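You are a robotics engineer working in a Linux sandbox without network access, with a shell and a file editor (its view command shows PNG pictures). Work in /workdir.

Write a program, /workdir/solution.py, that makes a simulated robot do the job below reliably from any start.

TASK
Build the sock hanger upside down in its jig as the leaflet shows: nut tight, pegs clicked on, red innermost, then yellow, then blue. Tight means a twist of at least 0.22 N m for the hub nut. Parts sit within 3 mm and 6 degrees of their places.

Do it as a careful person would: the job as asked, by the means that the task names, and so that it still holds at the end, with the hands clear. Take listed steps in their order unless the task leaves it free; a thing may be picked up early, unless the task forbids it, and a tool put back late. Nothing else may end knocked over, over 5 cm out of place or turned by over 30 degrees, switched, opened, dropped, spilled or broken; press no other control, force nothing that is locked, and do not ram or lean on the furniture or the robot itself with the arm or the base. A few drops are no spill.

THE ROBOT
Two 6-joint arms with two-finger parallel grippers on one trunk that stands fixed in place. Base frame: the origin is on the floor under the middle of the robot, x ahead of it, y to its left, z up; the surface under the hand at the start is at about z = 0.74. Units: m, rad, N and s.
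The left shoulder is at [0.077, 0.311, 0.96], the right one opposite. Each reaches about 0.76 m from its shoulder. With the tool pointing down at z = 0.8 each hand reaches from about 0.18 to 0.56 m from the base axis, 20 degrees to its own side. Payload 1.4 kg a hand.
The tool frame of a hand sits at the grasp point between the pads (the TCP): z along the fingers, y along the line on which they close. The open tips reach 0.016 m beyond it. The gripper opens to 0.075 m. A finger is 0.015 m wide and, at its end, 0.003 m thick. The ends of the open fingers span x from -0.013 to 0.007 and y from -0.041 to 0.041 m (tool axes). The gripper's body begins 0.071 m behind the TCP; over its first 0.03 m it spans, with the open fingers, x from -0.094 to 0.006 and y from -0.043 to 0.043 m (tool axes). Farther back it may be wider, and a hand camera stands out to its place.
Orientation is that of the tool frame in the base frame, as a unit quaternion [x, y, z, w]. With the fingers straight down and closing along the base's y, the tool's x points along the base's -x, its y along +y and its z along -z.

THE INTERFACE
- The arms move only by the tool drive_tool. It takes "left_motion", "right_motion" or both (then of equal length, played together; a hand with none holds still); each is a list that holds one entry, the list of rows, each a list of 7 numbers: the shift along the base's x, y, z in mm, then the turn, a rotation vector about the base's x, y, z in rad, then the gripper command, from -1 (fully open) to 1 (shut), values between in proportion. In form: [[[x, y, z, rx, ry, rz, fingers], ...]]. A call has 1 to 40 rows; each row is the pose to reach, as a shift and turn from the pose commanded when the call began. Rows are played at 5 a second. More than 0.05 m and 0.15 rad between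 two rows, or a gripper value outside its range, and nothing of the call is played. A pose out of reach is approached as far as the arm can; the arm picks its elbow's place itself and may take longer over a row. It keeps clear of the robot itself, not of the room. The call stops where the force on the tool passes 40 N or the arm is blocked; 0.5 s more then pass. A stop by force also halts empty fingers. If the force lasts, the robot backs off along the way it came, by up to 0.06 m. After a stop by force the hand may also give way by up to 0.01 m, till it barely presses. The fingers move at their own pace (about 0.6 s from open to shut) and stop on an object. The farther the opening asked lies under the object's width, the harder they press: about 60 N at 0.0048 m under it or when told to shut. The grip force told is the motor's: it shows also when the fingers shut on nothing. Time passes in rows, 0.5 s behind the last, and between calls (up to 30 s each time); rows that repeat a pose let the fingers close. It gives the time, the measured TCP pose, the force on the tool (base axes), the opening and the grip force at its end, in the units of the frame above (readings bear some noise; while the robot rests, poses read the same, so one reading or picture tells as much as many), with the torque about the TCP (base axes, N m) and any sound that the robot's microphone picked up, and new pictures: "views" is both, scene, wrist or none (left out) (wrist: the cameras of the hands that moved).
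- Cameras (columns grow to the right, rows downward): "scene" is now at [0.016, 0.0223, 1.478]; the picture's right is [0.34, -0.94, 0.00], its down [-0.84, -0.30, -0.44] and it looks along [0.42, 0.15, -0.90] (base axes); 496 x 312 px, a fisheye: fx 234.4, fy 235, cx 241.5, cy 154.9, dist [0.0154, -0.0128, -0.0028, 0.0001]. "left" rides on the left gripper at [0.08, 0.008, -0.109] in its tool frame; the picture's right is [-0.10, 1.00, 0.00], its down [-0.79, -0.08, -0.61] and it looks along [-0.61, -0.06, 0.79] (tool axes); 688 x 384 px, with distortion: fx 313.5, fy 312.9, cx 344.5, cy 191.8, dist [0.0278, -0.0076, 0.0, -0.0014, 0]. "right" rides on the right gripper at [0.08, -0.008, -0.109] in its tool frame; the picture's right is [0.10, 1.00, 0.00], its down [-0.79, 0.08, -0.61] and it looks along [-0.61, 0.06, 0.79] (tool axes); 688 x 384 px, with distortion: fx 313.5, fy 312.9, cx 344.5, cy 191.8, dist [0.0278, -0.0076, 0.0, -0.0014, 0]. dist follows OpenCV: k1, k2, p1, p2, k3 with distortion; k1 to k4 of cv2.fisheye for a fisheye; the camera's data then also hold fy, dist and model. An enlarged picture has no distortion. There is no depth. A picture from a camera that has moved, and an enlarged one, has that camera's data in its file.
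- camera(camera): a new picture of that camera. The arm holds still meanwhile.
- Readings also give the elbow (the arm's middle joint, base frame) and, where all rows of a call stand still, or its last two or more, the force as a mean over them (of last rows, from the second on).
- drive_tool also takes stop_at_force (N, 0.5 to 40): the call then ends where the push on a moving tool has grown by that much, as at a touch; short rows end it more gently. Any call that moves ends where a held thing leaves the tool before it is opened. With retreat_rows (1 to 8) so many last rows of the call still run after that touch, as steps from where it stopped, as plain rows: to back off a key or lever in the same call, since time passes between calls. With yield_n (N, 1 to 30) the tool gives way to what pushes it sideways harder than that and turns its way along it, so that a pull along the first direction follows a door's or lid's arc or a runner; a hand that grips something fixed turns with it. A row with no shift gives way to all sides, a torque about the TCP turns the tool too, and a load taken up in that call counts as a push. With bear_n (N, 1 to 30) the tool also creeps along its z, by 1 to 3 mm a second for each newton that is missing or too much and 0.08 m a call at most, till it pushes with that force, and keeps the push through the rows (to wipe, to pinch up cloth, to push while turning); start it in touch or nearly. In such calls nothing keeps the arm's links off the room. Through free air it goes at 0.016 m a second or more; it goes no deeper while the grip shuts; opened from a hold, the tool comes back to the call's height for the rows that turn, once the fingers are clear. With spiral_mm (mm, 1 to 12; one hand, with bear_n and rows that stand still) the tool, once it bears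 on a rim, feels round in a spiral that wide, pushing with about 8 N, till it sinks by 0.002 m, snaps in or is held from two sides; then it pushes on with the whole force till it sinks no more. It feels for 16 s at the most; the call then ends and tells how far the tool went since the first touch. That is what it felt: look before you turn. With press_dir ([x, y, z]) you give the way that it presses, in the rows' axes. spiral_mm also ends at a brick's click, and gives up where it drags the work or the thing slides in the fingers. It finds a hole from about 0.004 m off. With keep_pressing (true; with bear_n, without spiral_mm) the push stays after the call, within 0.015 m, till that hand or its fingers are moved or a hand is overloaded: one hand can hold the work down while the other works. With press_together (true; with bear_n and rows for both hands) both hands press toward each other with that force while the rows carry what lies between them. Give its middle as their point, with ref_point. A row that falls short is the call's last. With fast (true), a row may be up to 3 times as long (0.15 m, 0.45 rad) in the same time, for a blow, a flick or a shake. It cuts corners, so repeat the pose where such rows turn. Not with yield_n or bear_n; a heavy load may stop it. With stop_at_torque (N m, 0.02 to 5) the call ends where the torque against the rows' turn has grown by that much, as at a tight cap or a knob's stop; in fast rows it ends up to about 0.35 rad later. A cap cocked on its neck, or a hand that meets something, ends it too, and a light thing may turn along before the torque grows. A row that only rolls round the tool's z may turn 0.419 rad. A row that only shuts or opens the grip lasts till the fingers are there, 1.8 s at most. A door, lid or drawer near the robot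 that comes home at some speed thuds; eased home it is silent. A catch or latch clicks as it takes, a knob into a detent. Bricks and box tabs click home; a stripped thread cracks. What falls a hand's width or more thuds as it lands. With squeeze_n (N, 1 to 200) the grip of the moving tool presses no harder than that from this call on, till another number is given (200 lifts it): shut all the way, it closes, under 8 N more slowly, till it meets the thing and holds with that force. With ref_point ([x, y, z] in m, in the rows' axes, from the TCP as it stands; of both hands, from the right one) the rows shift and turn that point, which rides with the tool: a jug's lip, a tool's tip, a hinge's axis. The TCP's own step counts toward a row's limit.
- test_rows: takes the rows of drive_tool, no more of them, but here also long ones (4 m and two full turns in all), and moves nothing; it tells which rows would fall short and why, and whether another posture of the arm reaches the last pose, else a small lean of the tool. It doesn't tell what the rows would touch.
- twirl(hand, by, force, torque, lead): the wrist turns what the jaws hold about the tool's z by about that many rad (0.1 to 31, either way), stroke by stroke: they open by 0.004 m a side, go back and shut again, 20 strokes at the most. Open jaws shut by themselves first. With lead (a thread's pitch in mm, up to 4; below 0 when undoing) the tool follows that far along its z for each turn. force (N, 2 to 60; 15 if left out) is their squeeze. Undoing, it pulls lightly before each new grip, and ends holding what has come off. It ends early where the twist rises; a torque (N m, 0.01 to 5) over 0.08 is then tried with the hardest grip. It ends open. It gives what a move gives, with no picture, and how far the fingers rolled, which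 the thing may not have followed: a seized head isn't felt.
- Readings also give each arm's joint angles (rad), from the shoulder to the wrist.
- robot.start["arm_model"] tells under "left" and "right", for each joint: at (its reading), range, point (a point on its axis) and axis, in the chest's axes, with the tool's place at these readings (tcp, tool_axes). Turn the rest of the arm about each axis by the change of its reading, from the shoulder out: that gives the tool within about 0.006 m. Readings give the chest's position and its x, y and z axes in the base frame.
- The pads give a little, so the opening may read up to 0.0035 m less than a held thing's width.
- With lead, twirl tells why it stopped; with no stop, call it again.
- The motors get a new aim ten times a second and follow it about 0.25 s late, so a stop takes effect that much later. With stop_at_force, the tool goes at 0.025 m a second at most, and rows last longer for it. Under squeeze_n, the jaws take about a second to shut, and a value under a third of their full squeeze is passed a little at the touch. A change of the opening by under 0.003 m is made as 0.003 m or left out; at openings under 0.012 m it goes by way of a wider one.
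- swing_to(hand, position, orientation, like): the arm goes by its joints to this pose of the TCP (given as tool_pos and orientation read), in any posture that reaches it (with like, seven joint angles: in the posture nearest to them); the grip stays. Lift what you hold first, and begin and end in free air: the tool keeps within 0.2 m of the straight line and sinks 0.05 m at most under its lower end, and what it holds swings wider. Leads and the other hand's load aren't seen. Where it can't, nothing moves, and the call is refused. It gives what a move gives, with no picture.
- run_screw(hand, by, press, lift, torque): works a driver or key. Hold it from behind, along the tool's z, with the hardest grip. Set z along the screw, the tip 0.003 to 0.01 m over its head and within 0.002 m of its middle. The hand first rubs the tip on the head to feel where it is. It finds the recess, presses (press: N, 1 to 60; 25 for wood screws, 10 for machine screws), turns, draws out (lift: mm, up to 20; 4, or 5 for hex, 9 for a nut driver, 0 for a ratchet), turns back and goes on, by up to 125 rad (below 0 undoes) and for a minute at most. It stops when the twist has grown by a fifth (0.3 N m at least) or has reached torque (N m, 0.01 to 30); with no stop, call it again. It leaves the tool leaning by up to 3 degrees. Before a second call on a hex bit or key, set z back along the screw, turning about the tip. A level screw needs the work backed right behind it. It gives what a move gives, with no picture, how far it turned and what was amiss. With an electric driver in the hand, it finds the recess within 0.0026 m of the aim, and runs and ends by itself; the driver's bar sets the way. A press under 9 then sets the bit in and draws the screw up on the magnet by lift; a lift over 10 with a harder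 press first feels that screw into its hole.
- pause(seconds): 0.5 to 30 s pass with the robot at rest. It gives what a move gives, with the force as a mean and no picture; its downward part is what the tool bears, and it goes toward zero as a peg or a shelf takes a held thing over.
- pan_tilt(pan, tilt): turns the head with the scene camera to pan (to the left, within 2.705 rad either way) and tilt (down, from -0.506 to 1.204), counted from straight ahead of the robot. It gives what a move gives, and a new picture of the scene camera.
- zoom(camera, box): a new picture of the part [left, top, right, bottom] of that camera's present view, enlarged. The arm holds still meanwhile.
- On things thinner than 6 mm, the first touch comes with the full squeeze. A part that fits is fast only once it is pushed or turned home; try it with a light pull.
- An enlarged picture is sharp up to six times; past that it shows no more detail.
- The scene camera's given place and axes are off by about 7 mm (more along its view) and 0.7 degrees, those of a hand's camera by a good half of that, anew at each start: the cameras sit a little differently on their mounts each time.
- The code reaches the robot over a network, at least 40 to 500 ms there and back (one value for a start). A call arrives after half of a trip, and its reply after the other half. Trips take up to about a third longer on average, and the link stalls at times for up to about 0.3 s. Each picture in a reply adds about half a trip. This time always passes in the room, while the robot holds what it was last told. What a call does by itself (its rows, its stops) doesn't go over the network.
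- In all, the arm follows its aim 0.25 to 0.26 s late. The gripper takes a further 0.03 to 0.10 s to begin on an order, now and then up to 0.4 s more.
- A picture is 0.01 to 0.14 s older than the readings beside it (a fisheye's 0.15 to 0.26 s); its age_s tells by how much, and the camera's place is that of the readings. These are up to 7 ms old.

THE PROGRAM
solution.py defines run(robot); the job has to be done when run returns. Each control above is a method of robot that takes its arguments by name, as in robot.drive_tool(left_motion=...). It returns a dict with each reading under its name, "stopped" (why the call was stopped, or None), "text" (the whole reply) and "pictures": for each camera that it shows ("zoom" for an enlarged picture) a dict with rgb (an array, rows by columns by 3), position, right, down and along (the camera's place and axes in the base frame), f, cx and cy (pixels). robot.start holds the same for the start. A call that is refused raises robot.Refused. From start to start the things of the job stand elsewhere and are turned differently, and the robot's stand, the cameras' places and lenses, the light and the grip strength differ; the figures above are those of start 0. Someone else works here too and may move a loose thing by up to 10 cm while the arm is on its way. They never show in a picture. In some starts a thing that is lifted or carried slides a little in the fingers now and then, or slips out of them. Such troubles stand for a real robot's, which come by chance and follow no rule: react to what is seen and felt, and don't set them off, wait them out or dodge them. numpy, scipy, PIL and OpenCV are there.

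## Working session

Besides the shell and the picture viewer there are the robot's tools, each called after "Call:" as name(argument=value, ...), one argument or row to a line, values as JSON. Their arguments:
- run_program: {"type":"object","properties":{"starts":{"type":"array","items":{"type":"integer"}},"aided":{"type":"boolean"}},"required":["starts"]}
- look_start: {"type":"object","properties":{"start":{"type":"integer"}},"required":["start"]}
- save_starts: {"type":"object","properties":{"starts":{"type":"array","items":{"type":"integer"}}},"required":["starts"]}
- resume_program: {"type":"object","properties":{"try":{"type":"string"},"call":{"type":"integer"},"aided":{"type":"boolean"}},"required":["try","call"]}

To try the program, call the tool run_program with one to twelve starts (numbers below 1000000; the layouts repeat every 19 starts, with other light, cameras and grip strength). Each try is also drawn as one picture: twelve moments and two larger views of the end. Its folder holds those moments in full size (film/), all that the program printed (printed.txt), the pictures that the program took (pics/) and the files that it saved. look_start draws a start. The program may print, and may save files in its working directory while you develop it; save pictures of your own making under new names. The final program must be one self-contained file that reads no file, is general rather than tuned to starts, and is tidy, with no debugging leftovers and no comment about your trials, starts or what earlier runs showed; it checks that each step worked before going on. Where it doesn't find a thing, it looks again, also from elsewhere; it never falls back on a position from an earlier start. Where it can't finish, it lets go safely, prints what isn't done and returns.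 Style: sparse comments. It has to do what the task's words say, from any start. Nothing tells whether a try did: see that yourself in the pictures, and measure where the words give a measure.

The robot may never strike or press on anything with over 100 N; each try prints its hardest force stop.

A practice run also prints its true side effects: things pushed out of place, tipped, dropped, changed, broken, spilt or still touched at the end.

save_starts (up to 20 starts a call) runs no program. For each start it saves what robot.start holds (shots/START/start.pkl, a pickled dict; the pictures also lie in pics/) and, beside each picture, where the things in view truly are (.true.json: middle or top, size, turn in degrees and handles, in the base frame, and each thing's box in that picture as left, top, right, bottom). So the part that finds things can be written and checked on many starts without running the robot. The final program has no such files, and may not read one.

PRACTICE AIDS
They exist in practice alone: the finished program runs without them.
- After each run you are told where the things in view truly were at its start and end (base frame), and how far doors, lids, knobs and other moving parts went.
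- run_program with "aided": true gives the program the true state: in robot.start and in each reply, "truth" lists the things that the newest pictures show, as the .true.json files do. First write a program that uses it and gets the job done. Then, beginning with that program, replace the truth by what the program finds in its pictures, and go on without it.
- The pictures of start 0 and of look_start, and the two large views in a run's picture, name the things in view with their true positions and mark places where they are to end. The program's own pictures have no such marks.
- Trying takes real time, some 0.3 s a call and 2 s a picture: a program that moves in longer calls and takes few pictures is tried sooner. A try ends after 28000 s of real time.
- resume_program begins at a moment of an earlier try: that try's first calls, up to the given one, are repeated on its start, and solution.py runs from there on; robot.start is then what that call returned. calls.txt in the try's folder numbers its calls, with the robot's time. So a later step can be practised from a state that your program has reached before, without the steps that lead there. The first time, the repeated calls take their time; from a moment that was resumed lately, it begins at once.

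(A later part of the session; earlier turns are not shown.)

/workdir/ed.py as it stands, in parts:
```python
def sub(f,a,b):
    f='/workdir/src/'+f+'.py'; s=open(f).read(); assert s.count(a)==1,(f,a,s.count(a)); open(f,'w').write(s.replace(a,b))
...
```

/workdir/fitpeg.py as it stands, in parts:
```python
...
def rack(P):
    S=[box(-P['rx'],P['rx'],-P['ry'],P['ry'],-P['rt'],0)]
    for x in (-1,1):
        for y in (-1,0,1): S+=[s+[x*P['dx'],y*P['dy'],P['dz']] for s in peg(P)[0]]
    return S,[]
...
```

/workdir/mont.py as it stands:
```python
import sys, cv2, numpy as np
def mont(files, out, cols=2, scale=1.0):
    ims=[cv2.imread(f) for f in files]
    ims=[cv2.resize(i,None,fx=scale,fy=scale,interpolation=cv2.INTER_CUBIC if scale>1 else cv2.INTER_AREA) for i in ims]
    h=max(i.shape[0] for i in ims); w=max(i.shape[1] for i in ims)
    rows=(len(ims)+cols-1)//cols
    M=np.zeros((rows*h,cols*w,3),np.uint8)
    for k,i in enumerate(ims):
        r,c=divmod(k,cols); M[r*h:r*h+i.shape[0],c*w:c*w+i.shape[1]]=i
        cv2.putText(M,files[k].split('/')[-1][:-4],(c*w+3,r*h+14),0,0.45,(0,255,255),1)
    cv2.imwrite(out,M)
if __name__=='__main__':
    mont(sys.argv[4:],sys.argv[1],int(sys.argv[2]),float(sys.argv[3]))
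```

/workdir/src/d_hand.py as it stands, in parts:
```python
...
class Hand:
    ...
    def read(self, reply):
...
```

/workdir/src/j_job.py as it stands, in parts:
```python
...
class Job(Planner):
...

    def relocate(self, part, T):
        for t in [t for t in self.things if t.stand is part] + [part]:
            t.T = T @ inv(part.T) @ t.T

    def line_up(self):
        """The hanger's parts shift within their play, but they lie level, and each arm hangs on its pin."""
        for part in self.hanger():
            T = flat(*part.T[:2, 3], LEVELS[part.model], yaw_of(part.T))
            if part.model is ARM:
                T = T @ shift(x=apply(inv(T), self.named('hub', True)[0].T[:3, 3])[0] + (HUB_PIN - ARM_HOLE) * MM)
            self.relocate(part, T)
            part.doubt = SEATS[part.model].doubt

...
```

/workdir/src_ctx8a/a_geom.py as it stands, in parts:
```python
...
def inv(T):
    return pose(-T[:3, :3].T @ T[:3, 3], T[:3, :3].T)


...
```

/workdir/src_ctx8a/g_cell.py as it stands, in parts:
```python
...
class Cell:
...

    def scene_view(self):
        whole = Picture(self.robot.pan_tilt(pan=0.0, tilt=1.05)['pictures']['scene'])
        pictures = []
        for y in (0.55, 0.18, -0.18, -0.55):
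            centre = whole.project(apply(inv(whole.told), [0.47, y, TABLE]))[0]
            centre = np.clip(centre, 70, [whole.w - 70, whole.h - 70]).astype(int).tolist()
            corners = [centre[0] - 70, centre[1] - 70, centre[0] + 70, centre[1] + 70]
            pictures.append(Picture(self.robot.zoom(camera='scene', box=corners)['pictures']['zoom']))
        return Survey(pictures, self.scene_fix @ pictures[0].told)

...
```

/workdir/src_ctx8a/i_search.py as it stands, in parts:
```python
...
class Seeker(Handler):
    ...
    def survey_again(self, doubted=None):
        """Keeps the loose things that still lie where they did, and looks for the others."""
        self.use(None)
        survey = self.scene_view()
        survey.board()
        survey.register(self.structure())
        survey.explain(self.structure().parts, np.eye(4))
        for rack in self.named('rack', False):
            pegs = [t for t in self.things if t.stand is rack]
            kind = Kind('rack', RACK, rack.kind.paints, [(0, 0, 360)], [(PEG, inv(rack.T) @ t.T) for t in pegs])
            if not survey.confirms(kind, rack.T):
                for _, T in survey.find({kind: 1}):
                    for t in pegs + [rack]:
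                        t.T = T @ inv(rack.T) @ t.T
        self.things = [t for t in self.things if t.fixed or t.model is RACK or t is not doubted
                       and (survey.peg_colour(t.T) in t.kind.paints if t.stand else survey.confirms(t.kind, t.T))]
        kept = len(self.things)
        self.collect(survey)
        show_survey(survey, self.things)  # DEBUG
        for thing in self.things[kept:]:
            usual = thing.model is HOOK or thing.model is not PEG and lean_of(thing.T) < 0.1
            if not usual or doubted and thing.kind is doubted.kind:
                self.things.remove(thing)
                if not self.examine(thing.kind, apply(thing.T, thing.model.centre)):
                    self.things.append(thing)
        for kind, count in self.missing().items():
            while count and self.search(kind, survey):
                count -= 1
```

```bash
cd /workdir && cat > /tmp/e.py <<'EOF'
from ed import *
sub('j_job',"""        for t in [t for t in self.things if t.stand is part] + [part]:
            t.T = T @ inv(part.T) @ t.T
""","""        for peg in (t for t in self.things if t.stand is part):
            peg.T = T @ inv(part.T) @ peg.T
        part.T = T
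""")
# move relocate to Cell so that the rack can use it too
s=open('src/j_job.py').read()
i=s.index("    def relocate"); j=s.index("    def line_up")
blk=s[i:j]; open('src/j_job.py','w').write(s[:i]+s[j:])
sub('g_cell',"    def scene_view(self):",blk+"    def scene_view(self):")
sub('i_search',"""                    for t in pegs + [rack]:
                        t.T = T @ inv(rack.T) @ t.T
""","""                    self.relocate(rack, T)
""")
EOF
python3 - < /tmp/e.py; python3 build.py; (head -4 lays.txt | xargs -P2 -n2 python3 feas.py); cat src/c_fit.py | sed -n 1,141p
```

```text
{'hook': 418, 'hub': 51, 'nut': 16, 'arm': 125, 'peg': 54}
start1 h:l45 h:r15 a:r15 a:r15 a:l38 a:l15 n:r45 span135 r:r23 r:r23 r:l38 r:l23 y:l30 y:l23 y:r30 y:r23 b:r38 b:r22 b:l30 b:l15 sim 598 cpu 65
{'hook': 418, 'hub': 51, 'nut': 16, 'arm': 125, 'peg': 54}
start15 h:r68 h:r30 a:r15 a:r15 a:l45 <DETOUR arm left 1.7 [422.1 244.6 740. ] lean 0.0 199 at [-39.7   0.   20.9] way [ 0.1  0.  -1. ] 0.0> a:r30 n:r8 span180 r:r30 r:r15 r:l52 r:l30 y:l23 y:r30 y:r8 <DETOUR yellow peg left 2.9 [423.2 415.5 740. ] lean 0.0 34 at [-3.1  0.  63.4] way [ 0.4  0.  -0.9] 0.5> y:l45 b:l30 b:r38 b:r8 <DETOUR blue peg left 2.9 [536.4 288.3 740. ] lean 8.537736462515939e-07 29 at [-4.   0.  62.9] way [ 0.5  0.  -0.9] 0.7> b:l45 sim 680 cpu 137
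start2 h:l38 h:l30 a:l23 a:l8 a:r15 <DETOUR arm right 3.6 [ 375.2 -499.7  740. ] lean 0.0 73 at [45.   4.6 21.7] way [ 0.  -0.3 -0.9] 2.7> a:r15 n:r8 span180 r:r15 r:r0 r:r15 r:l15 y:l15 y:l0 y:r15 y:r0 b:r15 b:r15 b:l23 b:l0 sim 611 cpu 99
start20 h:l45 h:r15 a:r8 a:r15 a:l22 a:l30 n:r15 span165 r:r23 r:r23 r:l23 r:l23 y:l30 y:l23 y:r23 y:r23 b:r30 b:r30 b:l30 b:l15 sim 602 cpu 67


# ---------------------------------------------------------------- fitting models to pictures

def spread(*sd):
    """A covariance from standard deviations in mm (x, y, z) and degrees (about x, y, z)."""
    return np.diag((np.array(sd, float) * np.repeat([MM, DEG], 3)) ** 2)


def adjoint(T):
    R, (x, y, z) = T[:3, :3], T[:3, 3]
    return np.block([[R, np.array([[0, -z, y], [z, 0, -x], [-y, x, 0]]) @ R], [np.zeros((3, 3)), R]])


def moved_spread(cov, T):
    """The covariance of a pose error, restated from the frame T into its parent frame."""
    A = adjoint(T)
    return A @ cov @ A.T


EXACT = spread(*[0.01] * 6)


class Body:
    """Models that move as one. Without cov it is fixed; a riding body is placed in the camera's frame."""

    def __init__(self, parts, T, cov=None, rides=False, weight=1.0):
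        self.parts = parts if isinstance(parts, list) else [(parts, np.eye(4))]
        self.T, self.prior, self.cov, self.rides, self.weight = T, T, cov, rides, weight
        self.match = self.seen = 0.0

    def in_camera(self, camera):
        return self.T if self.rides else inv(camera) @ self.T


def unhidden(X, hiders):
    """Which points (camera frame) no model hides."""
    free = np.ones(len(X), bool)
    ray, far = unit(X), np.linalg.norm(X, axis=1)
    for model, T in hiders:
        c = apply(T, model.centre)
        near = free & (np.linalg.norm(np.cross(ray, c), axis=1) < model.radius) & (far > ray @ c - model.radius)
        if near.any():
            back = inv(T)
            free[near] = ~model.hides(back[:3, 3], apply(back, X[near]))
    return free


def placed(bodies, camera):
    return [(m, b.in_camera(camera) @ T) for b in bodies for m, T in b.parts]


def edge_points(picture, camera, bodies):
    """For each body the edge points in view: place and tangent in its own frame, and length."""
    hiders, found = placed(bodies, camera), []
    for b in bodies:
        rows = [np.zeros((0, 7))]
        for m, T in b.parts if b.weight else ():
            M = b.in_camera(camera) @ T
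            i = m.outline(inv(M)[:3, 3])
            X = apply(M, m.X[i])
            i = i[(X[:, 2] > 0.03) & picture.holds(picture.project(X), 3)]
            i = i[unhidden(apply(M, m.X[i]), hiders)]
            rows.append(np.c_[apply(T, m.X[i]), m.tangent[i] @ T[:3, :3].T, m.length[i]])
        found.append(np.vstack(rows))
    return found


def project_edges(picture, M, rows):
    X = apply(M, rows[:, :3])
    uv = picture.project(X)
    along = (picture.project(X + 1e-4 * rows[:, 3:6] @ M[:3, :3].T) - uv) / 1e-4
    weight = np.minimum(1.5, np.linalg.norm(along, axis=1) * rows[:, 6] / 6)
    return X, uv, unit(along)[:, ::-1] * [-1, 1], weight


def fit(pictures, camera, camera_cov, bodies, reaches=(10, 7, 5, 4, 3, 3), expected=None):
    """Moves the camera and the free bodies so that their edges meet those in the pictures."""
    free = [b for b in bodies if b.cov is not None]
    start = [camera if expected is None else expected] + [b.prior for b in free]
    prior = block_diag(*[np.linalg.inv(c) for c in [camera_cov] + [b.cov for b in free]])
    n = len(prior)
    for k, reach in enumerate(reaches):
        if k % 3 == 0:
            points = [edge_points(p, camera, bodies) for p in pictures]
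        rows = [np.zeros((0, n + 4))]
        for picture, per_body in zip(pictures, points):
            px = max(3, int(reach * min(1, picture.f[0] / 600) ** 0.7))
            for j, (b, edges) in enumerate(zip(bodies, per_body)):
                if not len(edges):
                    continue
                M = b.in_camera(camera)
                X, uv, normal, length = project_edges(picture, M, edges)
                offset, sure = picture.nearest_edges(uv, normal, px)
                G = np.stack([((picture.project(X + 1e-5 * e) - uv) * normal).sum(1) for e in np.eye(3)], 1) / 1e-5
                J = np.zeros((len(X), n))
                if not b.rides:
                    J[:, :6] = -np.c_[G, np.cross(X, G)]
                if b.cov is not None:
                    at, G = 6 + 6 * free.index(b), G @ M[:3, :3]
                    J[:, at:at + 6] = np.c_[G, np.cross(edges[:, :3], G)]
                rows.append(np.c_[J, offset, sure, length * picture.holds(uv, 2), np.full(len(X), j)])
        rows = np.vstack(rows)
        J, (offset, sure, length, owner) = rows[:, :n], rows[:, n:].T
        weight = sure * length * np.array([b.weight for b in bodies])[owner.astype(int)] / 2.5
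        back = np.concatenate([untwist(inv(T) @ T0) for T, T0 in zip([camera] + [b.T for b in free], start)])
        x = np.zeros(n)
        for scale in reach * np.array([0.5, 0.35, 0.25, 0.2, 0.2]):
            w = weight / (1 + ((offset - J @ x) / scale) ** 2) ** 1.5
            info = (J.T * w) @ J + prior
            x = np.linalg.solve(info, (J.T * w) @ offset + prior @ back)
        camera = camera @ twist(x[:6])
        for i, b in enumerate(free):
            b.T = b.T @ twist(x[6 + 6 * i:12 + 6 * i])
    cov = np.linalg.inv(info)
    good = sure * length * np.exp(-((offset - J @ x) / 1.3) ** 2)
    for j, b in enumerate(bodies):
        b.seen = length[owner == j].sum()
        b.match = good[owner == j].sum() / max(b.seen, 1)
    for i, b in enumerate(free):
        b.post = cov[6 + 6 * i:12 + 6 * i, 6 + 6 * i:12 + 6 * i]
    return camera, cov[:6, :6]


def slide(picture, camera, bodies, targets, span):
    """The turn of the camera that best lays the targets' edges on the picture's, within span pixels."""
    found = [project_edges(picture, b.in_camera(camera), e)
             for b, e in zip(bodies, edge_points(picture, camera, bodies)) if b in targets and len(e)]
    if not found:
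        return np.eye(4)
    _, uv, normal, weight = (np.concatenate(c) for c in zip(*found))
    maps = np.pad(picture.oriented(), ((0, 0), (span + 2, span + 2), (span + 2, span + 2)), constant_values=0.15)
    way = np.round(np.arctan2(normal[:, 1], normal[:, 0]) / np.pi * 8).astype(int) % 8
    score = np.zeros((2 * span + 1,) * 2, np.float32)
    for (u, v), k, w in zip(np.round(uv).astype(int) + 2, way, weight):
        score += w * maps[k, v:v + 2 * span + 1, u:u + 2 * span + 1]
    grid = np.arange(-span, span + 1) / span
    score = cv2.GaussianBlur(score, (0, 0), 1.5) * (1 - 0.1 * (grid[:, None] ** 2 + grid ** 2))
    step = np.array(cv2.minMaxLoc(score)[3]) - span
    a, b = unit(picture.rays([uv.mean(0), uv.mean(0) + step]))
    return turn(*np.cross(b, a))
```

```bash
cd /workdir && ls runs/031_start45 | grep -v state_ | head -20; python3 mont.py v/a.jpg 3 0.6 runs/031_start{41,45,46,47,49,56}/end.jpg; df -h . | tail -1
```

```text
calls.txt
d
end.jpg
film
film.png
log.txt
npics
pics
printed.txt
solution.py
survey_77.jpg
trace.txt
/dev/vda        252G  4.7G   77G   6% /
```

View /workdir/v/a.jpg

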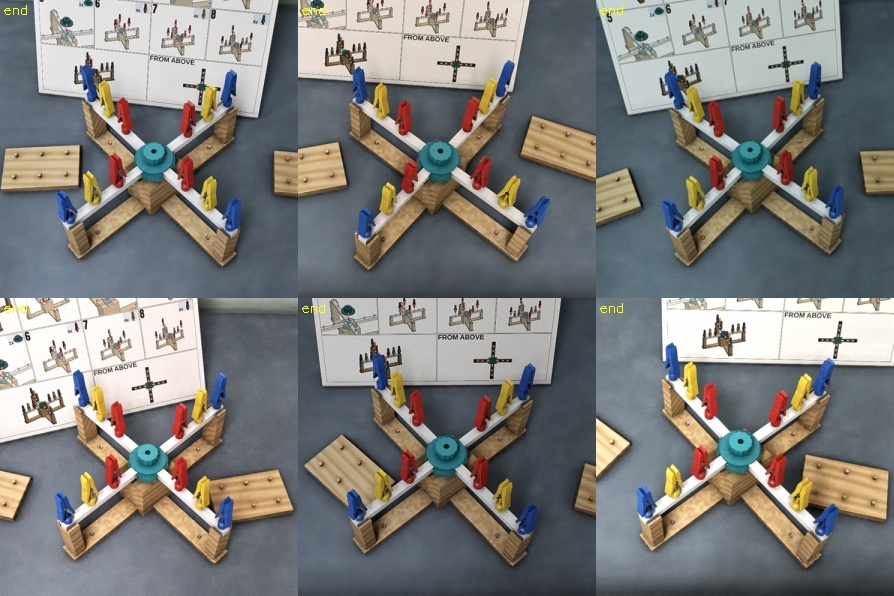

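Call:
run_program(
  starts=[57,58,59,60,61,62,63,70,71,72,73,74],
)

```text
start 57: the program ran to its end; ended at 1528 s after 723 calls; force stops 0; side effects: none; picture: runs/032_start57/film.png
truly, at the start (base frame, m): hanger hook middle [0.334, 0.129, 0.751], turned -25.0 degrees; hanger hub middle [0.534, -0.196, 0.747], turned -2.0 degrees; hanger arm middle [0.597, 0.262, 0.75], turned -72.0 degrees; hanger arm middle [0.449, -0.465, 0.75], turned 19.0 degrees; hanger arm middle [0.423, 0.373, 0.75], turned -12.0 degrees; hanger arm middle [0.475, -0.607, 0.75], turned 34.0 degrees; hub nut middle [0.318, -0.06, 0.75], turned 170.0 degrees; hanger peg middle [0.463, 0.227, 0.791], turned 4.0 degrees; hanger peg middle [0.56, -0.331, 0.791], turned -5.0 degrees; hanger peg middle [0.519, -0.284, 0.791], turned -5.0 degrees; hanger peg middle [0.469, 0.139, 0.791], turned 4.0 degrees; hanger peg middle [0.512, -0.371, 0.791], turned -5.0 degrees; hanger peg middle [0.421, 0.18, 0.791], turned 4.0 degrees; hanger peg middle [0.557, -0.375, 0.791], turned -5.0 degrees; hanger peg middle [0.424, 0.136, 0.791], turned 4.0 degrees; hanger peg middle [0.564, -0.287, 0.791], turned -5.0 degrees
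truly, at the end (base frame, m): hanger hub middle [0.482, -0.082, 0.83], turned -45.0 degrees; hanger arm middle [0.422, -0.149, 0.837], turned -131.0 degrees; hanger arm middle [0.416, -0.022, 0.837], turned 138.0 degrees; hanger arm middle [0.548, -0.143, 0.837], turned -42.0 degrees; hanger arm middle [0.544, -0.017, 0.837], turned 47.0 degrees; hub nut middle [0.482, -0.083, 0.849], turned -57.0 degrees; hanger peg middle [0.431, -0.035, 0.876], turned -42.0 degrees; hanger peg middle [0.405, -0.168, 0.876], turned 49.0 degrees; hanger peg middle [0.601, -0.189, 0.876], turned -42.0 degrees; hanger peg middle [0.53, -0.031, 0.876], turned 47.0 degrees; hanger peg middle [0.397, -0.005, 0.876], turned 138.0 degrees; hanger peg middle [0.364, 0.025, 0.876], turned -42.0 degrees; hanger peg middle [0.534, -0.13, 0.876], turned 138.0 degrees; hanger peg middle [0.567, -0.159, 0.876], turned -42.0 degrees; hanger peg middle [0.375, -0.202, 0.876], turned 49.0 degrees; hanger peg middle [0.435, -0.134, 0.876], turned 49.0 degrees
The sock hanger is built.

start 58: the program ran to its end; ended at 1445 s after 631 calls; force stops 0; side effects: none; picture: runs/032_start58/film.png
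truly, at the start (base frame, m): hanger hook middle [0.377, 0.252, 0.751], turned -27.0 degrees; hanger hub middle [0.39, -0.325, 0.747], turned -136.0 degrees; hanger arm middle [0.614, 0.408, 0.75], turned -27.0 degrees; hanger arm middle [0.473, -0.438, 0.75], turned -153.0 degrees; hanger arm middle [0.403, 0.532, 0.75], turned -68.0 degrees; hanger arm middle [0.309, -0.433, 0.75], turned 105.0 degrees; hub nut middle [0.3, -0.125, 0.75], turned -139.0 degrees; hanger peg middle [0.541, 0.271, 0.791], turned 33.0 degrees; hanger peg middle [0.524, -0.201, 0.791], turned -13.0 degrees; hanger peg middle [0.49, -0.148, 0.791], turned -13.0 degrees; hanger peg middle [0.59, 0.197, 0.791], turned 33.0 degrees; hanger peg middle [0.471, -0.234, 0.791], turned -13.0 degrees; hanger peg middle [0.528, 0.209, 0.791], turned 33.0 degrees; hanger peg middle [0.515, -0.244, 0.791], turned -13.0 degrees; hanger peg middle [0.552, 0.172, 0.791], turned 33.0 degrees; hanger peg middle [0.534, -0.158, 0.791], turned -13.0 degrees
truly, at the end (base frame, m): hanger hub middle [0.471, -0.007, 0.83], turned -134.0 degrees; hanger arm middle [0.533, 0.058, 0.837], turned 47.0 degrees; hanger arm middle [0.41, -0.073, 0.837], turned -133.0 degrees; hanger arm middle [0.405, 0.054, 0.837], turned 137.0 degrees; hanger arm middle [0.536, -0.069, 0.837], turned -43.0 degrees; hub nut middle [0.471, -0.007, 0.849], turned -134.0 degrees; hanger peg middle [0.519, 0.043, 0.876], turned 47.0 degrees; hanger peg middle [0.555, -0.086, 0.876], turned -43.0 degrees; hanger peg middle [0.362, -0.125, 0.876], turned -133.0 degrees; hanger peg middle [0.423, -0.059, 0.876], turned 48.0 degrees; hanger peg middle [0.387, 0.071, 0.876], turned -43.0 degrees; hanger peg middle [0.581, 0.109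, 0.876], turned 47.0 degrees; hanger peg middle [0.522, -0.055, 0.876], turned -43.0 degrees; hanger peg middle [0.393, -0.092, 0.876], turned 47.0 degrees; hanger peg middle [0.588, -0.116, 0.876], turned -44.0 degrees; hanger peg middle [0.42, 0.04, 0.876], turned -43.0 degrees
The sock hanger is built.

start 59: the program ran to its end; ended at 1456 s after 600 calls; force stops 0; side effects: none; picture: runs/032_start59/film.png
truly, at the start (base frame, m): hanger hook middle [0.21, 0.095, 0.751], turned -6.0 degrees; hanger hub middle [0.269, -0.081, 0.747], turned -6.0 degrees; hanger arm middle [0.452, 0.271, 0.75], turned -1.0 degrees; hanger arm middle [0.214, -0.301, 0.75], turned -80.0 degrees; hanger arm middle [0.307, 0.376, 0.75], turned -164.0 degrees; hanger arm middle [0.416, -0.609, 0.75], turned 97.0 degrees; hub nut middle [0.364, -0.234, 0.75], turned 120.0 degrees; hanger peg middle [0.442, 0.122, 0.791], turned -32.0 degrees; hanger peg middle [0.502, -0.303, 0.791], turned 3.0 degrees; hanger peg middle [0.455, -0.261, 0.791], turned 3.0 degrees; hanger peg middle [0.396, 0.047, 0.791], turned -32.0 degrees; hanger peg middle [0.46, -0.349, 0.791], turned 3.0 degrees; hanger peg middle [0.381, 0.109, 0.791], turned -32.0 degrees; hanger peg middle [0.505, -0.347, 0.791], turned 3.0 degrees; hanger peg middle [0.358, 0.071, 0.791], turned -32.0 degrees; hanger peg middle [0.5, -0.259, 0.791], turned 3.0 degrees
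truly, at the end (base frame, m): hanger hook middle [0.374, -0.065, 0.803], turned 133.0 degrees; hanger hub middle [0.374, -0.065, 0.83], turned -138.0 degrees; hanger arm middle [0.439, -0.003, 0.837], turned 44.0 degrees; hanger arm middle [0.437, -0.129, 0.837], turned -45.0 degrees; hanger arm middle [0.311, -0.001, 0.837], turned 135.0 degrees; hanger arm middle [0.31, -0.128, 0.837], turned -134.0 degrees; hub nut middle [0.374, -0.065, 0.849], turned -170.0 degrees; hanger peg middle [0.425, -0.017, 0.876], turned -136.0 degrees; hanger peg middle [0.455, -0.147, 0.876], turned 135.0 degrees; hanger peg middle [0.486, -0.179, 0.876], turned -45.0 degrees; hanger peg middle [0.325, -0.015, 0.876], turned -45.0 degrees; hanger peg middle [0.293, -0.146, 0.876], turned 45.0 degrees; hanger peg middle [0.261, 0.048, 0.876], turned 135.0 degrees; hanger peg middle [0.423, -0.115, 0.876], turned 135.0 degrees; hanger peg middle [0.457, 0.015, 0.876], turned 45.0 degrees; hanger peg middle [0.261, -0.178, 0.876], turned -135.0 degrees
The sock hanger is built.

start 60: the program ran to its end; ended at 1946 s after 820 calls; force stops 0; side effects: none; picture: runs/032_start60/film.png
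truly, at the start (base frame, m): hanger hook middle [0.348, 0.203, 0.751], turned -9.0 degrees; hanger hub middle [0.336, -0.239, 0.747], turned 38.0 degrees; hanger arm middle [0.49, 0.363, 0.75], turned -22.0 degrees; hanger arm middle [0.385, -0.346, 0.75], turned -7.0 degrees; hanger arm middle [0.558, 0.481, 0.75], turned 158.0 degrees; hanger arm middle [0.508, -0.436, 0.75], turned -11.0 degrees; hub nut middle [0.452, -0.116, 0.75], turned -149.0 degrees; hanger peg middle [0.525, 0.262, 0.791], turned 2.0 degrees; hanger peg middle [0.507, -0.253, 0.791], turned -6.0 degrees; hanger peg middle [0.467, -0.204, 0.791], turned -6.0 degrees; hanger peg middle [0.529, 0.174, 0.791], turned 2.0 degrees; hanger peg middle [0.457, -0.292, 0.791], turned -6.0 degrees; hanger peg middle [0.482, 0.216, 0.791], turned 2.0 degrees; hanger peg middle [0.502, -0.297, 0.791], turned -6.0 degrees; hanger peg middle [0.484, 0.172, 0.791], turned 2.0 degrees; hanger peg middle [0.512, -0.209, 0.791], turned -6.0 degrees
truly, at the end (base frame, m): hanger hub middle [0.461, 0.017, 0.83], turned -51.0 degrees; hanger arm middle [0.394, -0.042, 0.837], turned -138.0 degrees; hanger arm middle [0.529, 0.076, 0.837], turned 42.0 degrees; hanger arm middle [0.402, 0.084, 0.837], turned 132.0 degrees; hanger arm middle [0.52, -0.051, 0.837], turned -48.0 degrees; hub nut middle [0.461, 0.017, 0.849], turned -132.0 degrees; hanger peg middle [0.408, -0.029, 0.876], turned 43.0 degrees; hanger peg middle [0.537, -0.07, 0.876], turned -50.0 degrees; hanger peg middle [0.567, -0.103, 0.876], turned -49.0 degrees; hanger peg middle [0.514, 0.063, 0.876], turned 42.0 degrees; hanger peg middle [0.375, -0.059, 0.876], turned 42.0 degrees; hanger peg middle [0.355, 0.137, 0.876], turned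 132.0 degrees; hanger peg middle [0.507, -0.036, 0.876], turned -49.0 degrees; hanger peg middle [0.385, 0.103, 0.876], turned 132.0 degrees; hanger peg middle [0.342, -0.089, 0.876], turned 42.0 degrees; hanger peg middle [0.415, 0.07, 0.876], turned -48.0 degrees
The sock hanger is built.

start 61: the program ran to its end; ended at 1560 s after 647 calls; force stops 0; side effects: none; picture: runs/032_start61/film.png
truly, at the start (base frame, m): hanger hook middle [0.315, 0.197, 0.751], turned -23.0 degrees; hanger hub middle [0.503, -0.111, 0.747], turned -146.0 degrees; hanger arm middle [0.335, 0.408, 0.75], turned 8.0 degrees; hanger arm middle [0.555, -0.416, 0.75], turned 2.0 degrees; hanger arm middle [0.384, 0.511, 0.75], turned 139.0 degrees; hanger arm middle [0.43, -0.361, 0.75], turned -13.0 degrees; hub nut middle [0.595, -0.494, 0.75], turned 14.0 degrees; hanger peg middle [0.516, 0.329, 0.791], turned -26.0 degrees; hanger peg middle [0.611, -0.244, 0.791], turned -7.0 degrees; hanger peg middle [0.572, -0.195, 0.791], turned -7.0 degrees; hanger peg middle [0.477, 0.25, 0.791], turned -26.0 degrees; hanger peg middle [0.562, -0.283, 0.791], turned -7.0 degrees; hanger peg middle [0.456, 0.309, 0.791], turned -26.0 degrees; hanger peg middle [0.606, -0.288, 0.791], turned -7.0 degrees; hanger peg middle [0.436, 0.27, 0.791], turned -26.0 degrees; hanger peg middle [0.616, -0.2, 0.791], turned -7.0 degrees
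truly, at the end (base frame, m): hanger hub middle [0.477, 0.009, 0.83], turned 138.0 degrees; hanger arm middle [0.545, -0.049, 0.837], turned -40.0 degrees; hanger arm middle [0.536, 0.077, 0.837], turned 50.0 degrees; hanger arm middle [0.418, -0.058, 0.837], turned -131.0 degrees; hanger arm middle [0.409, 0.068, 0.837], turned 140.0 degrees; hub nut middle [0.477, 0.009, 0.849], turned 112.0 degrees; hanger peg middle [0.523, 0.062, 0.876], turned -130.0 degrees; hanger peg middle [0.402, -0.077, 0.876], turned 49.0 degrees; hanger peg middle [0.599, -0.095, 0.876], turned -40.0 degrees; hanger peg middle [0.424, 0.055, 0.876], turned 140.0 degrees; hanger peg middle [0.564, -0.066, 0.876], turned -41.0 degrees; hanger peg middle [0.581, 0.131, 0.876], turned -130.0 degrees; hanger peg middle [0.431, -0.043, 0.876], turned 49.0 degrees; hanger peg middle [0.552, 0.097, 0.876], turned -130.0 degrees; hanger peg middle [0.372, -0.111, 0.876], turned 49.0 degrees; hanger peg middle [0.53, -0.037, 0.876], turned -41.0 degrees
The sock hanger is built.

start 62: the program ran to its end; ended at 1341 s after 625 calls; force stops 0; side effects: none; picture: runs/032_start62/film.png
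truly, at the start (base frame, m): hanger hook middle [0.251, 0.053, 0.751], turned -23.0 degrees; hanger hub middle [0.242, -0.15, 0.747], turned 69.0 degrees; hanger arm middle [0.38, 0.242, 0.75], turned -10.0 degrees; hanger arm middle [0.321, -0.391, 0.75], turned 102.0 degrees; hanger arm middle [0.411, 0.325, 0.75], turned 29.0 degrees; hanger arm middle [0.536, -0.56, 0.75], turned 13.0 degrees; hub nut middle [0.348, -0.564, 0.75], turned -25.0 degrees; hanger peg middle [0.412, 0.162, 0.791], turned 8.0 degrees; hanger peg middle [0.486, -0.408, 0.791], turned 3.0 degrees; hanger peg middle [0.439, -0.367, 0.791], turned 3.0 degrees; hanger peg middle [0.424, 0.075, 0.791], turned 8.0 degrees; hanger peg middle [0.444, -0.455, 0.791], turned 3.0 degrees; hanger peg middle [0.374, 0.112, 0.791], turned 8.0 degrees; hanger peg middle [0.489, -0.452, 0.791], turned 3.0 degrees; hanger peg middle [0.38, 0.069, 0.791], turned 8.0 degrees; hanger peg middle [0.484, -0.364, 0.791], turned 3.0 degrees
truly, at the end (base frame, m): hanger hub middle [0.403, -0.126, 0.83], turned 133.0 degrees; hanger arm middle [0.339, -0.063, 0.837], turned 136.0 degrees; hanger arm middle [0.34, -0.19, 0.837], turned -133.0 degrees; hanger arm middle [0.467, -0.188, 0.837], turned -44.0 degrees; hanger arm middle [0.467, -0.063, 0.837], turned 45.0 degrees; hub nut middle [0.403, -0.126, 0.849], turned 122.0 degrees; hanger peg middle [0.453, -0.077, 0.876], turned 45.0 degrees; hanger peg middle [0.321, -0.045, 0.876], turned 136.0 degrees; hanger peg middle [0.517, -0.237, 0.876], turned 136.0 degrees; hanger peg middle [0.453, -0.175, 0.876], turned -44.0 degrees; hanger peg middle [0.323, -0.209, 0.876], turned 47.0 degrees; hanger peg middle [0.516, -0.014, 0.876], turned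 45.0 degrees; hanger peg middle [0.353, -0.076, 0.876], turned 135.0 degrees; hanger peg middle [0.485, -0.206, 0.876], turned -44.0 degrees; hanger peg middle [0.292, -0.241, 0.876], turned 47.0 degrees; hanger peg middle [0.354, -0.176, 0.876], turned 47.0 degrees
The sock hanger is built.

start 63: the program ran to its end; ended at 1557 s after 639 calls; force stops 0; side effects: none; picture: runs/032_start63/film.png
truly, at the start (base frame, m): hanger hook middle [0.236, 0.1, 0.751], turned -2.0 degrees; hanger hub middle [0.301, -0.483, 0.747], turned -110.0 degrees; hanger arm middle [0.302, 0.331, 0.75], turned 157.0 degrees; hanger arm middle [0.48, -0.435, 0.75], turned -33.0 degrees; hanger arm middle [0.512, 0.329, 0.75], turned -167.0 degrees; hanger arm middle [0.278, -0.286, 0.75], turned 42.0 degrees; hub nut middle [0.25, -0.018, 0.75], turned 84.0 degrees; hanger peg middle [0.46, 0.242, 0.791], turned 0.0 degrees; hanger peg middle [0.453, -0.248, 0.791], turned 29.0 degrees; hanger peg middle [0.392, -0.232, 0.791], turned 29.0 degrees; hanger peg middle [0.461, 0.154, 0.791], turned 0.0 degrees; hanger peg middle [0.436, -0.308, 0.791], turned 29.0 degrees; hanger peg middle [0.415, 0.197, 0.791], turned 0.0 degrees; hanger peg middle [0.475, -0.286, 0.791], turned 29.0 degrees; hanger peg middle [0.416, 0.153, 0.791], turned 0.0 degrees; hanger peg middle [0.432, -0.21, 0.791], turned 29.0 degrees
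truly, at the end (base frame, m): hanger hook middle [0.4, -0.035, 0.803], turned 133.0 degrees; hanger hub middle [0.4, -0.035, 0.83], turned -47.0 degrees; hanger arm middle [0.336, 0.029, 0.837], turned 135.0 degrees; hanger arm middle [0.463, 0.029, 0.837], turned 46.0 degrees; hanger arm middle [0.336, -0.098, 0.837], turned -135.0 degrees; hanger arm middle [0.463, -0.098, 0.837], turned -44.0 degrees; hub nut middle [0.4, -0.035, 0.849], turned -180.0 degrees; hanger peg middle [0.35, 0.015, 0.876], turned 135.0 degrees; hanger peg middle [0.481, -0.115, 0.876], turned 136.0 degrees; hanger peg middle [0.287, -0.147, 0.876], turned -135.0 degrees; hanger peg middle [0.449, 0.014, 0.876], turned 46.0 degrees; hanger peg middle [0.318, -0.116, 0.876], turned 45.0 degrees; hanger peg middle [0.511, 0.079, 0.876], turned 47.0 degrees; hanger peg middle [0.449, -0.084, 0.876], turned 136.0 degrees; hanger peg middle [0.318, 0.047, 0.876], turned 136.0 degrees; hanger peg middle [0.514, -0.147, 0.876], turned 136.0 degrees
The sock hanger is built.

start 70: the program ran to its end; ended at 1473 s after 650 calls; force stops 0; side effects: none; picture: runs/032_start70/film.png
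truly, at the start (base frame, m): hanger hook middle [0.329, 0.06, 0.751], turned -4.0 degrees; hanger hub middle [0.323, -0.387, 0.747], turned -173.0 degrees; hanger arm middle [0.493, 0.255, 0.75], turned -19.0 degrees; hanger arm middle [0.214, -0.291, 0.75], turned -130.0 degrees; hanger arm middle [0.316, 0.278, 0.75], turned -141.0 degrees; hanger arm middle [0.358, -0.494, 0.75], turned -14.0 degrees; hanger peg middle [0.478, 0.174, 0.791], turned -2.0 degrees; hanger peg middle [0.374, -0.259, 0.791], turned -27.0 degrees; hanger peg middle [0.354, -0.2, 0.791], turned -27.0 degrees; hanger peg middle [0.474, 0.086, 0.791], turned -2.0 degrees; hanger peg middle [0.314, -0.278, 0.791], turned -27.0 degrees; hanger peg middle [0.431, 0.132, 0.791], turned -2.0 degrees; hanger peg middle [0.355, -0.299, 0.791], turned -27.0 degrees; hanger peg middle [0.429, 0.088, 0.791], turned -2.0 degrees; hanger peg middle [0.394, -0.22, 0.791], turned -27.0 degrees; hanger peg middle [0.334, -0.239, 0.791], turned -27.0 degrees
truly, at the end (base frame, m): hanger hook middle [0.379, -0.095, 0.803], turned -50.0 degrees; hanger hub middle [0.379, -0.094, 0.83], turned -141.0 degrees; hanger arm middle [0.435, -0.164, 0.837], turned -51.0 degrees; hanger arm middle [0.31, -0.15, 0.837], turned -141.0 degrees; hanger arm middle [0.323, -0.025, 0.837], turned 129.0 degrees; hanger arm middle [0.45, -0.037, 0.837], turned 39.0 degrees; hub nut middle [0.379, -0.095, 0.849], turned 38.0 degrees; hanger peg middle [0.335, -0.04, 0.876], turned 129.0 degrees; hanger peg middle [0.29, -0.166, 0.876], turned -141.0 degrees; hanger peg middle [0.255, -0.194, 0.876], turned -141.0 degrees; hanger peg middle [0.434, -0.05, 0.876], turned 40.0 degrees; hanger peg middle [0.451,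 -0.184, 0.876], turned -52.0 degrees; hanger peg middle [0.504, 0.007, 0.876], turned 39.0 degrees; hanger peg middle [0.423, -0.148, 0.876], turned -51.0 degrees; hanger peg middle [0.307, -0.005, 0.876], turned -50.0 degrees; hanger peg middle [0.479, -0.219, 0.876], turned -52.0 degrees
The sock hanger is built.

start 71: the program ran to its end; ended at 1374 s after 619 calls; force stops 0; side effects: none; picture: runs/032_start71/film.png
truly, at the start (base frame, m): hanger hook middle [0.343, 0.16, 0.751], turned 14.0 degrees; hanger hub middle [0.324, -0.206, 0.747], turned -15.0 degrees; hanger arm middle [0.349, 0.323, 0.75], turned -12.0 degrees; hanger arm middle [0.271, -0.013, 0.75], turned 104.0 degrees; hanger arm middle [0.333, 0.54, 0.75], turned 13.0 degrees; hanger arm middle [0.545, -0.451, 0.75], turned -174.0 degrees; hub nut middle [0.391, -0.418, 0.75], turned 102.0 degrees; hanger peg middle [0.463, 0.256, 0.791], turned 27.0 degrees; hanger peg middle [0.518, -0.205, 0.791], turned 20.0 degrees; hanger peg middle [0.461, -0.179, 0.791], turned 20.0 degrees; hanger peg middle [0.502, 0.177, 0.791], turned 27.0 degrees; hanger peg middle [0.491, -0.262, 0.791], turned 20.0 degrees; hanger peg middle [0.442, 0.196, 0.791], turned 27.0 degrees; hanger peg middle [0.533, -0.247, 0.791], turned 20.0 degrees; hanger peg middle [0.462, 0.157, 0.791], turned 27.0 degrees; hanger peg middle [0.504, -0.164, 0.791], turned 20.0 degrees
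truly, at the end (base frame, m): hanger hub middle [0.431, -0.002, 0.83], turned 46.0 degrees; hanger arm middle [0.492, 0.064, 0.837], turned 48.0 degrees; hanger arm middle [0.364, 0.058, 0.837], turned 139.0 degrees; hanger arm middle [0.497, -0.063, 0.837], turned -42.0 degrees; hanger arm middle [0.371, -0.069, 0.837], turned -131.0 degrees; hub nut middle [0.43, -0.002, 0.849], turned -130.0 degrees; hanger peg middle [0.384, -0.054, 0.876], turned 49.0 degrees; hanger peg middle [0.345, 0.075, 0.876], turned 139.0 degrees; hanger peg middle [0.55, -0.11, 0.876], turned -42.0 degrees; hanger peg middle [0.478, 0.049, 0.876], turned 47.0 degrees; hanger peg middle [0.516, -0.079, 0.876], turned 138.0 degrees; hanger peg middle [0.538, 0.117, 0.876], turned 49.0 degrees; hanger peg middle [0.483, -0.049, 0.876], turned 138.0 degrees; hanger peg middle [0.354, -0.088, 0.876], turned 49.0 degrees; hanger peg middle [0.325, -0.122, 0.876], turned -131.0 degrees; hanger peg middle [0.379, 0.045, 0.876], turned 138.0 degrees
The sock hanger is built.

start 72: the program ran to its end; ended at 1612 s after 764 calls; force stops 1, the hardest at 40 N; side effects: none; picture: runs/032_start72/film.png
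truly, at the start (base frame, m): hanger hook middle [0.42, 0.104, 0.751], turned 21.0 degrees; hanger hub middle [0.547, -0.227, 0.747], turned 79.0 degrees; hanger arm middle [0.495, 0.244, 0.75], turned 5.0 degrees; hanger arm middle [0.468, -0.485, 0.75], turned -179.0 degrees; hanger arm middle [0.454, 0.383, 0.75], turned -6.0 degrees; hanger arm middle [0.335, -0.498, 0.75], turned 104.0 degrees; hub nut middle [0.371, -0.324, 0.75], turned 75.0 degrees; hanger peg middle [0.631, 0.173, 0.791], turned -10.0 degrees; hanger peg middle [0.539, -0.367, 0.791], turned 3.0 degrees; hanger peg middle [0.492, -0.325, 0.791], turned 3.0 degrees; hanger peg middle [0.616, 0.086, 0.791], turned -10.0 degrees; hanger peg middle [0.497, -0.413, 0.791], turned 3.0 degrees; hanger peg middle [0.58, 0.137, 0.791], turned -10.0 degrees; hanger peg middle [0.542, -0.411, 0.791], turned 3.0 degrees; hanger peg middle [0.572, 0.094, 0.791], turned -10.0 degrees; hanger peg middle [0.537, -0.323, 0.791], turned 3.0 degrees
truly, at the end (base frame, m): hanger hub middle [0.51, -0.112, 0.83], turned 43.0 degrees; hanger arm middle [0.573, -0.175, 0.837], turned -44.0 degrees; hanger arm middle [0.445, -0.05, 0.837], turned 137.0 degrees; hanger arm middle [0.573, -0.048, 0.837], turned 46.0 degrees; hanger arm middle [0.447, -0.176, 0.837], turned -134.0 degrees; hub nut middle [0.509, -0.113, 0.849], turned 174.0 degrees; hanger peg middle [0.46, -0.064, 0.876], turned -43.0 degrees; hanger peg middle [0.592, -0.193, 0.876], turned 136.0 degrees; hanger peg middle [0.624, -0.224, 0.876], turned -43.0 degrees; hanger peg middle [0.559, -0.161, 0.876], turned -44.0 degrees; hanger peg middle [0.429, -0.194, 0.876], turned 46.0 degrees; hanger peg middle [0.394, -0.002, 0.876],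 turned -43.0 degrees; hanger peg middle [0.559, -0.062, 0.876], turned 46.0 degrees; hanger peg middle [0.591, -0.03, 0.876], turned 46.0 degrees; hanger peg middle [0.398, -0.226, 0.876], turned 46.0 degrees; hanger peg middle [0.46, -0.162, 0.876], turned 46.0 degrees
The sock hanger is built.

start 73: the program ran to its end; ended at 1423 s after 612 calls; force stops 0; side effects: none; picture: runs/032_start73/film.png
truly, at the start (base frame, m): hanger hook middle [0.262, 0.139, 0.751], turned -41.0 degrees; hanger hub middle [0.253, -0.094, 0.747], turned 6.0 degrees; hanger arm middle [0.519, 0.13, 0.75], turned -69.0 degrees; hanger arm middle [0.236, -0.49, 0.75], turned -119.0 degrees; hanger arm middle [0.416, 0.295, 0.75], turned 138.0 degrees; hanger arm middle [0.382, -0.508, 0.75], turned -140.0 degrees; hub nut middle [0.23, -0.339, 0.75], turned 98.0 degrees; hanger peg middle [0.424, 0.195, 0.791], turned 3.0 degrees; hanger peg middle [0.384, -0.286, 0.791], turned 14.0 degrees; hanger peg middle [0.329, -0.254, 0.791], turned 14.0 degrees; hanger peg middle [0.428, 0.107, 0.791], turned 3.0 degrees; hanger peg middle [0.35, -0.34, 0.791], turned 14.0 degrees; hanger peg middle [0.381, 0.149, 0.791], turned 3.0 degrees; hanger peg middle [0.394, -0.329, 0.791], turned 14.0 degrees; hanger peg middle [0.383, 0.105, 0.791], turned 3.0 degrees; hanger peg middle [0.373, -0.244, 0.791], turned 14.0 degrees
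truly, at the end (base frame, m): hanger hook middle [0.382, -0.09, 0.803], turned 129.0 degrees; hanger hub middle [0.383, -0.089, 0.83], turned -52.0 degrees; hanger arm middle [0.441, -0.158, 0.837], turned -49.0 degrees; hanger arm middle [0.452, -0.032, 0.837], turned 40.0 degrees; hanger arm middle [0.324, -0.021, 0.837], turned 131.0 degrees; hanger arm middle [0.315, -0.148, 0.837], turned -139.0 degrees; hub nut middle [0.383, -0.09, 0.849], turned -76.0 degrees; hanger peg middle [0.33, -0.135, 0.876], turned 42.0 degrees; hanger peg middle [0.457, -0.177, 0.876], turned 130.0 degrees; hanger peg middle [0.262, -0.194, 0.876], turned -138.0 degrees; hanger peg middle [0.437, -0.045, 0.876], turned 41.0 degrees; hanger peg middle [0.296, -0.165, 0.876], turned 41.0 degrees; hanger peg middle [0.505, 0.013, 0.876], turned 40.0 degrees; hanger peg middle [0.428, -0.143, 0.876], turned 131.0 degrees; hanger peg middle [0.308, -0.002, 0.876], turned 132.0 degrees; hanger peg middle [0.486, -0.211, 0.876], turned -51.0 degrees
The sock hanger is built.

start 74: the program ran to its end; ended at 1283 s after 583 calls; force stops 1, the hardest at 40 N; side effects: none; picture: runs/032_start74/film.png
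truly, at the start (base frame, m): hanger hook middle [0.262, 0.189, 0.751], turned 23.0 degrees; hanger hub middle [0.254, -0.075, 0.747], turned -94.0 degrees; hanger arm middle [0.439, 0.099, 0.75], turned 29.0 degrees; hanger arm middle [0.317, -0.33, 0.75], turned -15.0 degrees; hanger arm middle [0.268, 0.385, 0.75], turned 56.0 degrees; hanger arm middle [0.465, -0.448, 0.75], turned 121.0 degrees; hub nut middle [0.314, -0.48, 0.75], turned 73.0 degrees; hanger peg middle [0.469, 0.276, 0.791], turned -8.0 degrees; hanger peg middle [0.485, -0.273, 0.791], turned -5.0 degrees; hanger peg middle [0.444, -0.226, 0.791], turned -5.0 degrees; hanger peg middle [0.456, 0.189, 0.791], turned -8.0 degrees; hanger peg middle [0.436, -0.313, 0.791], turned -5.0 degrees; hanger peg middle [0.418, 0.239, 0.791], turned -8.0 degrees; hanger peg middle [0.481, -0.317, 0.791], turned -5.0 degrees; hanger peg middle [0.412, 0.195, 0.791], turned -8.0 degrees; hanger peg middle [0.488, -0.23, 0.791], turned -5.0 degrees
truly, at the end (base frame, m): hanger hub middle [0.408, -0.039, 0.83], turned 46.0 degrees; hanger arm middle [0.475, -0.098, 0.837], turned -41.0 degrees; hanger arm middle [0.342, 0.021, 0.837], turned 139.0 degrees; hanger arm middle [0.469, 0.028, 0.837], turned 48.0 degrees; hanger arm middle [0.349, -0.106, 0.837], turned -131.0 degrees; hub nut middle [0.408, -0.039, 0.849], turned -150.0 degrees; hanger peg middle [0.356, 0.008, 0.876], turned -41.0 degrees; hanger peg middle [0.494, -0.115, 0.876], turned 138.0 degrees; hanger peg middle [0.527, -0.144, 0.876], turned -42.0 degrees; hanger peg middle [0.456, 0.013, 0.876], turned 48.0 degrees; hanger peg middle [0.332, -0.125, 0.876], turned -131.0 degrees; hanger peg middle [0.516, 0.081, 0.876],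 turned 49.0 degrees; hanger peg middle [0.362, -0.091, 0.876], turned -131.0 degrees; hanger peg middle [0.486, 0.047, 0.876], turned 49.0 degrees; hanger peg middle [0.303, -0.159, 0.876], turned 49.0 degrees; hanger peg middle [0.46, -0.085, 0.876], turned -41.0 degrees
The sock hanger is built.
```

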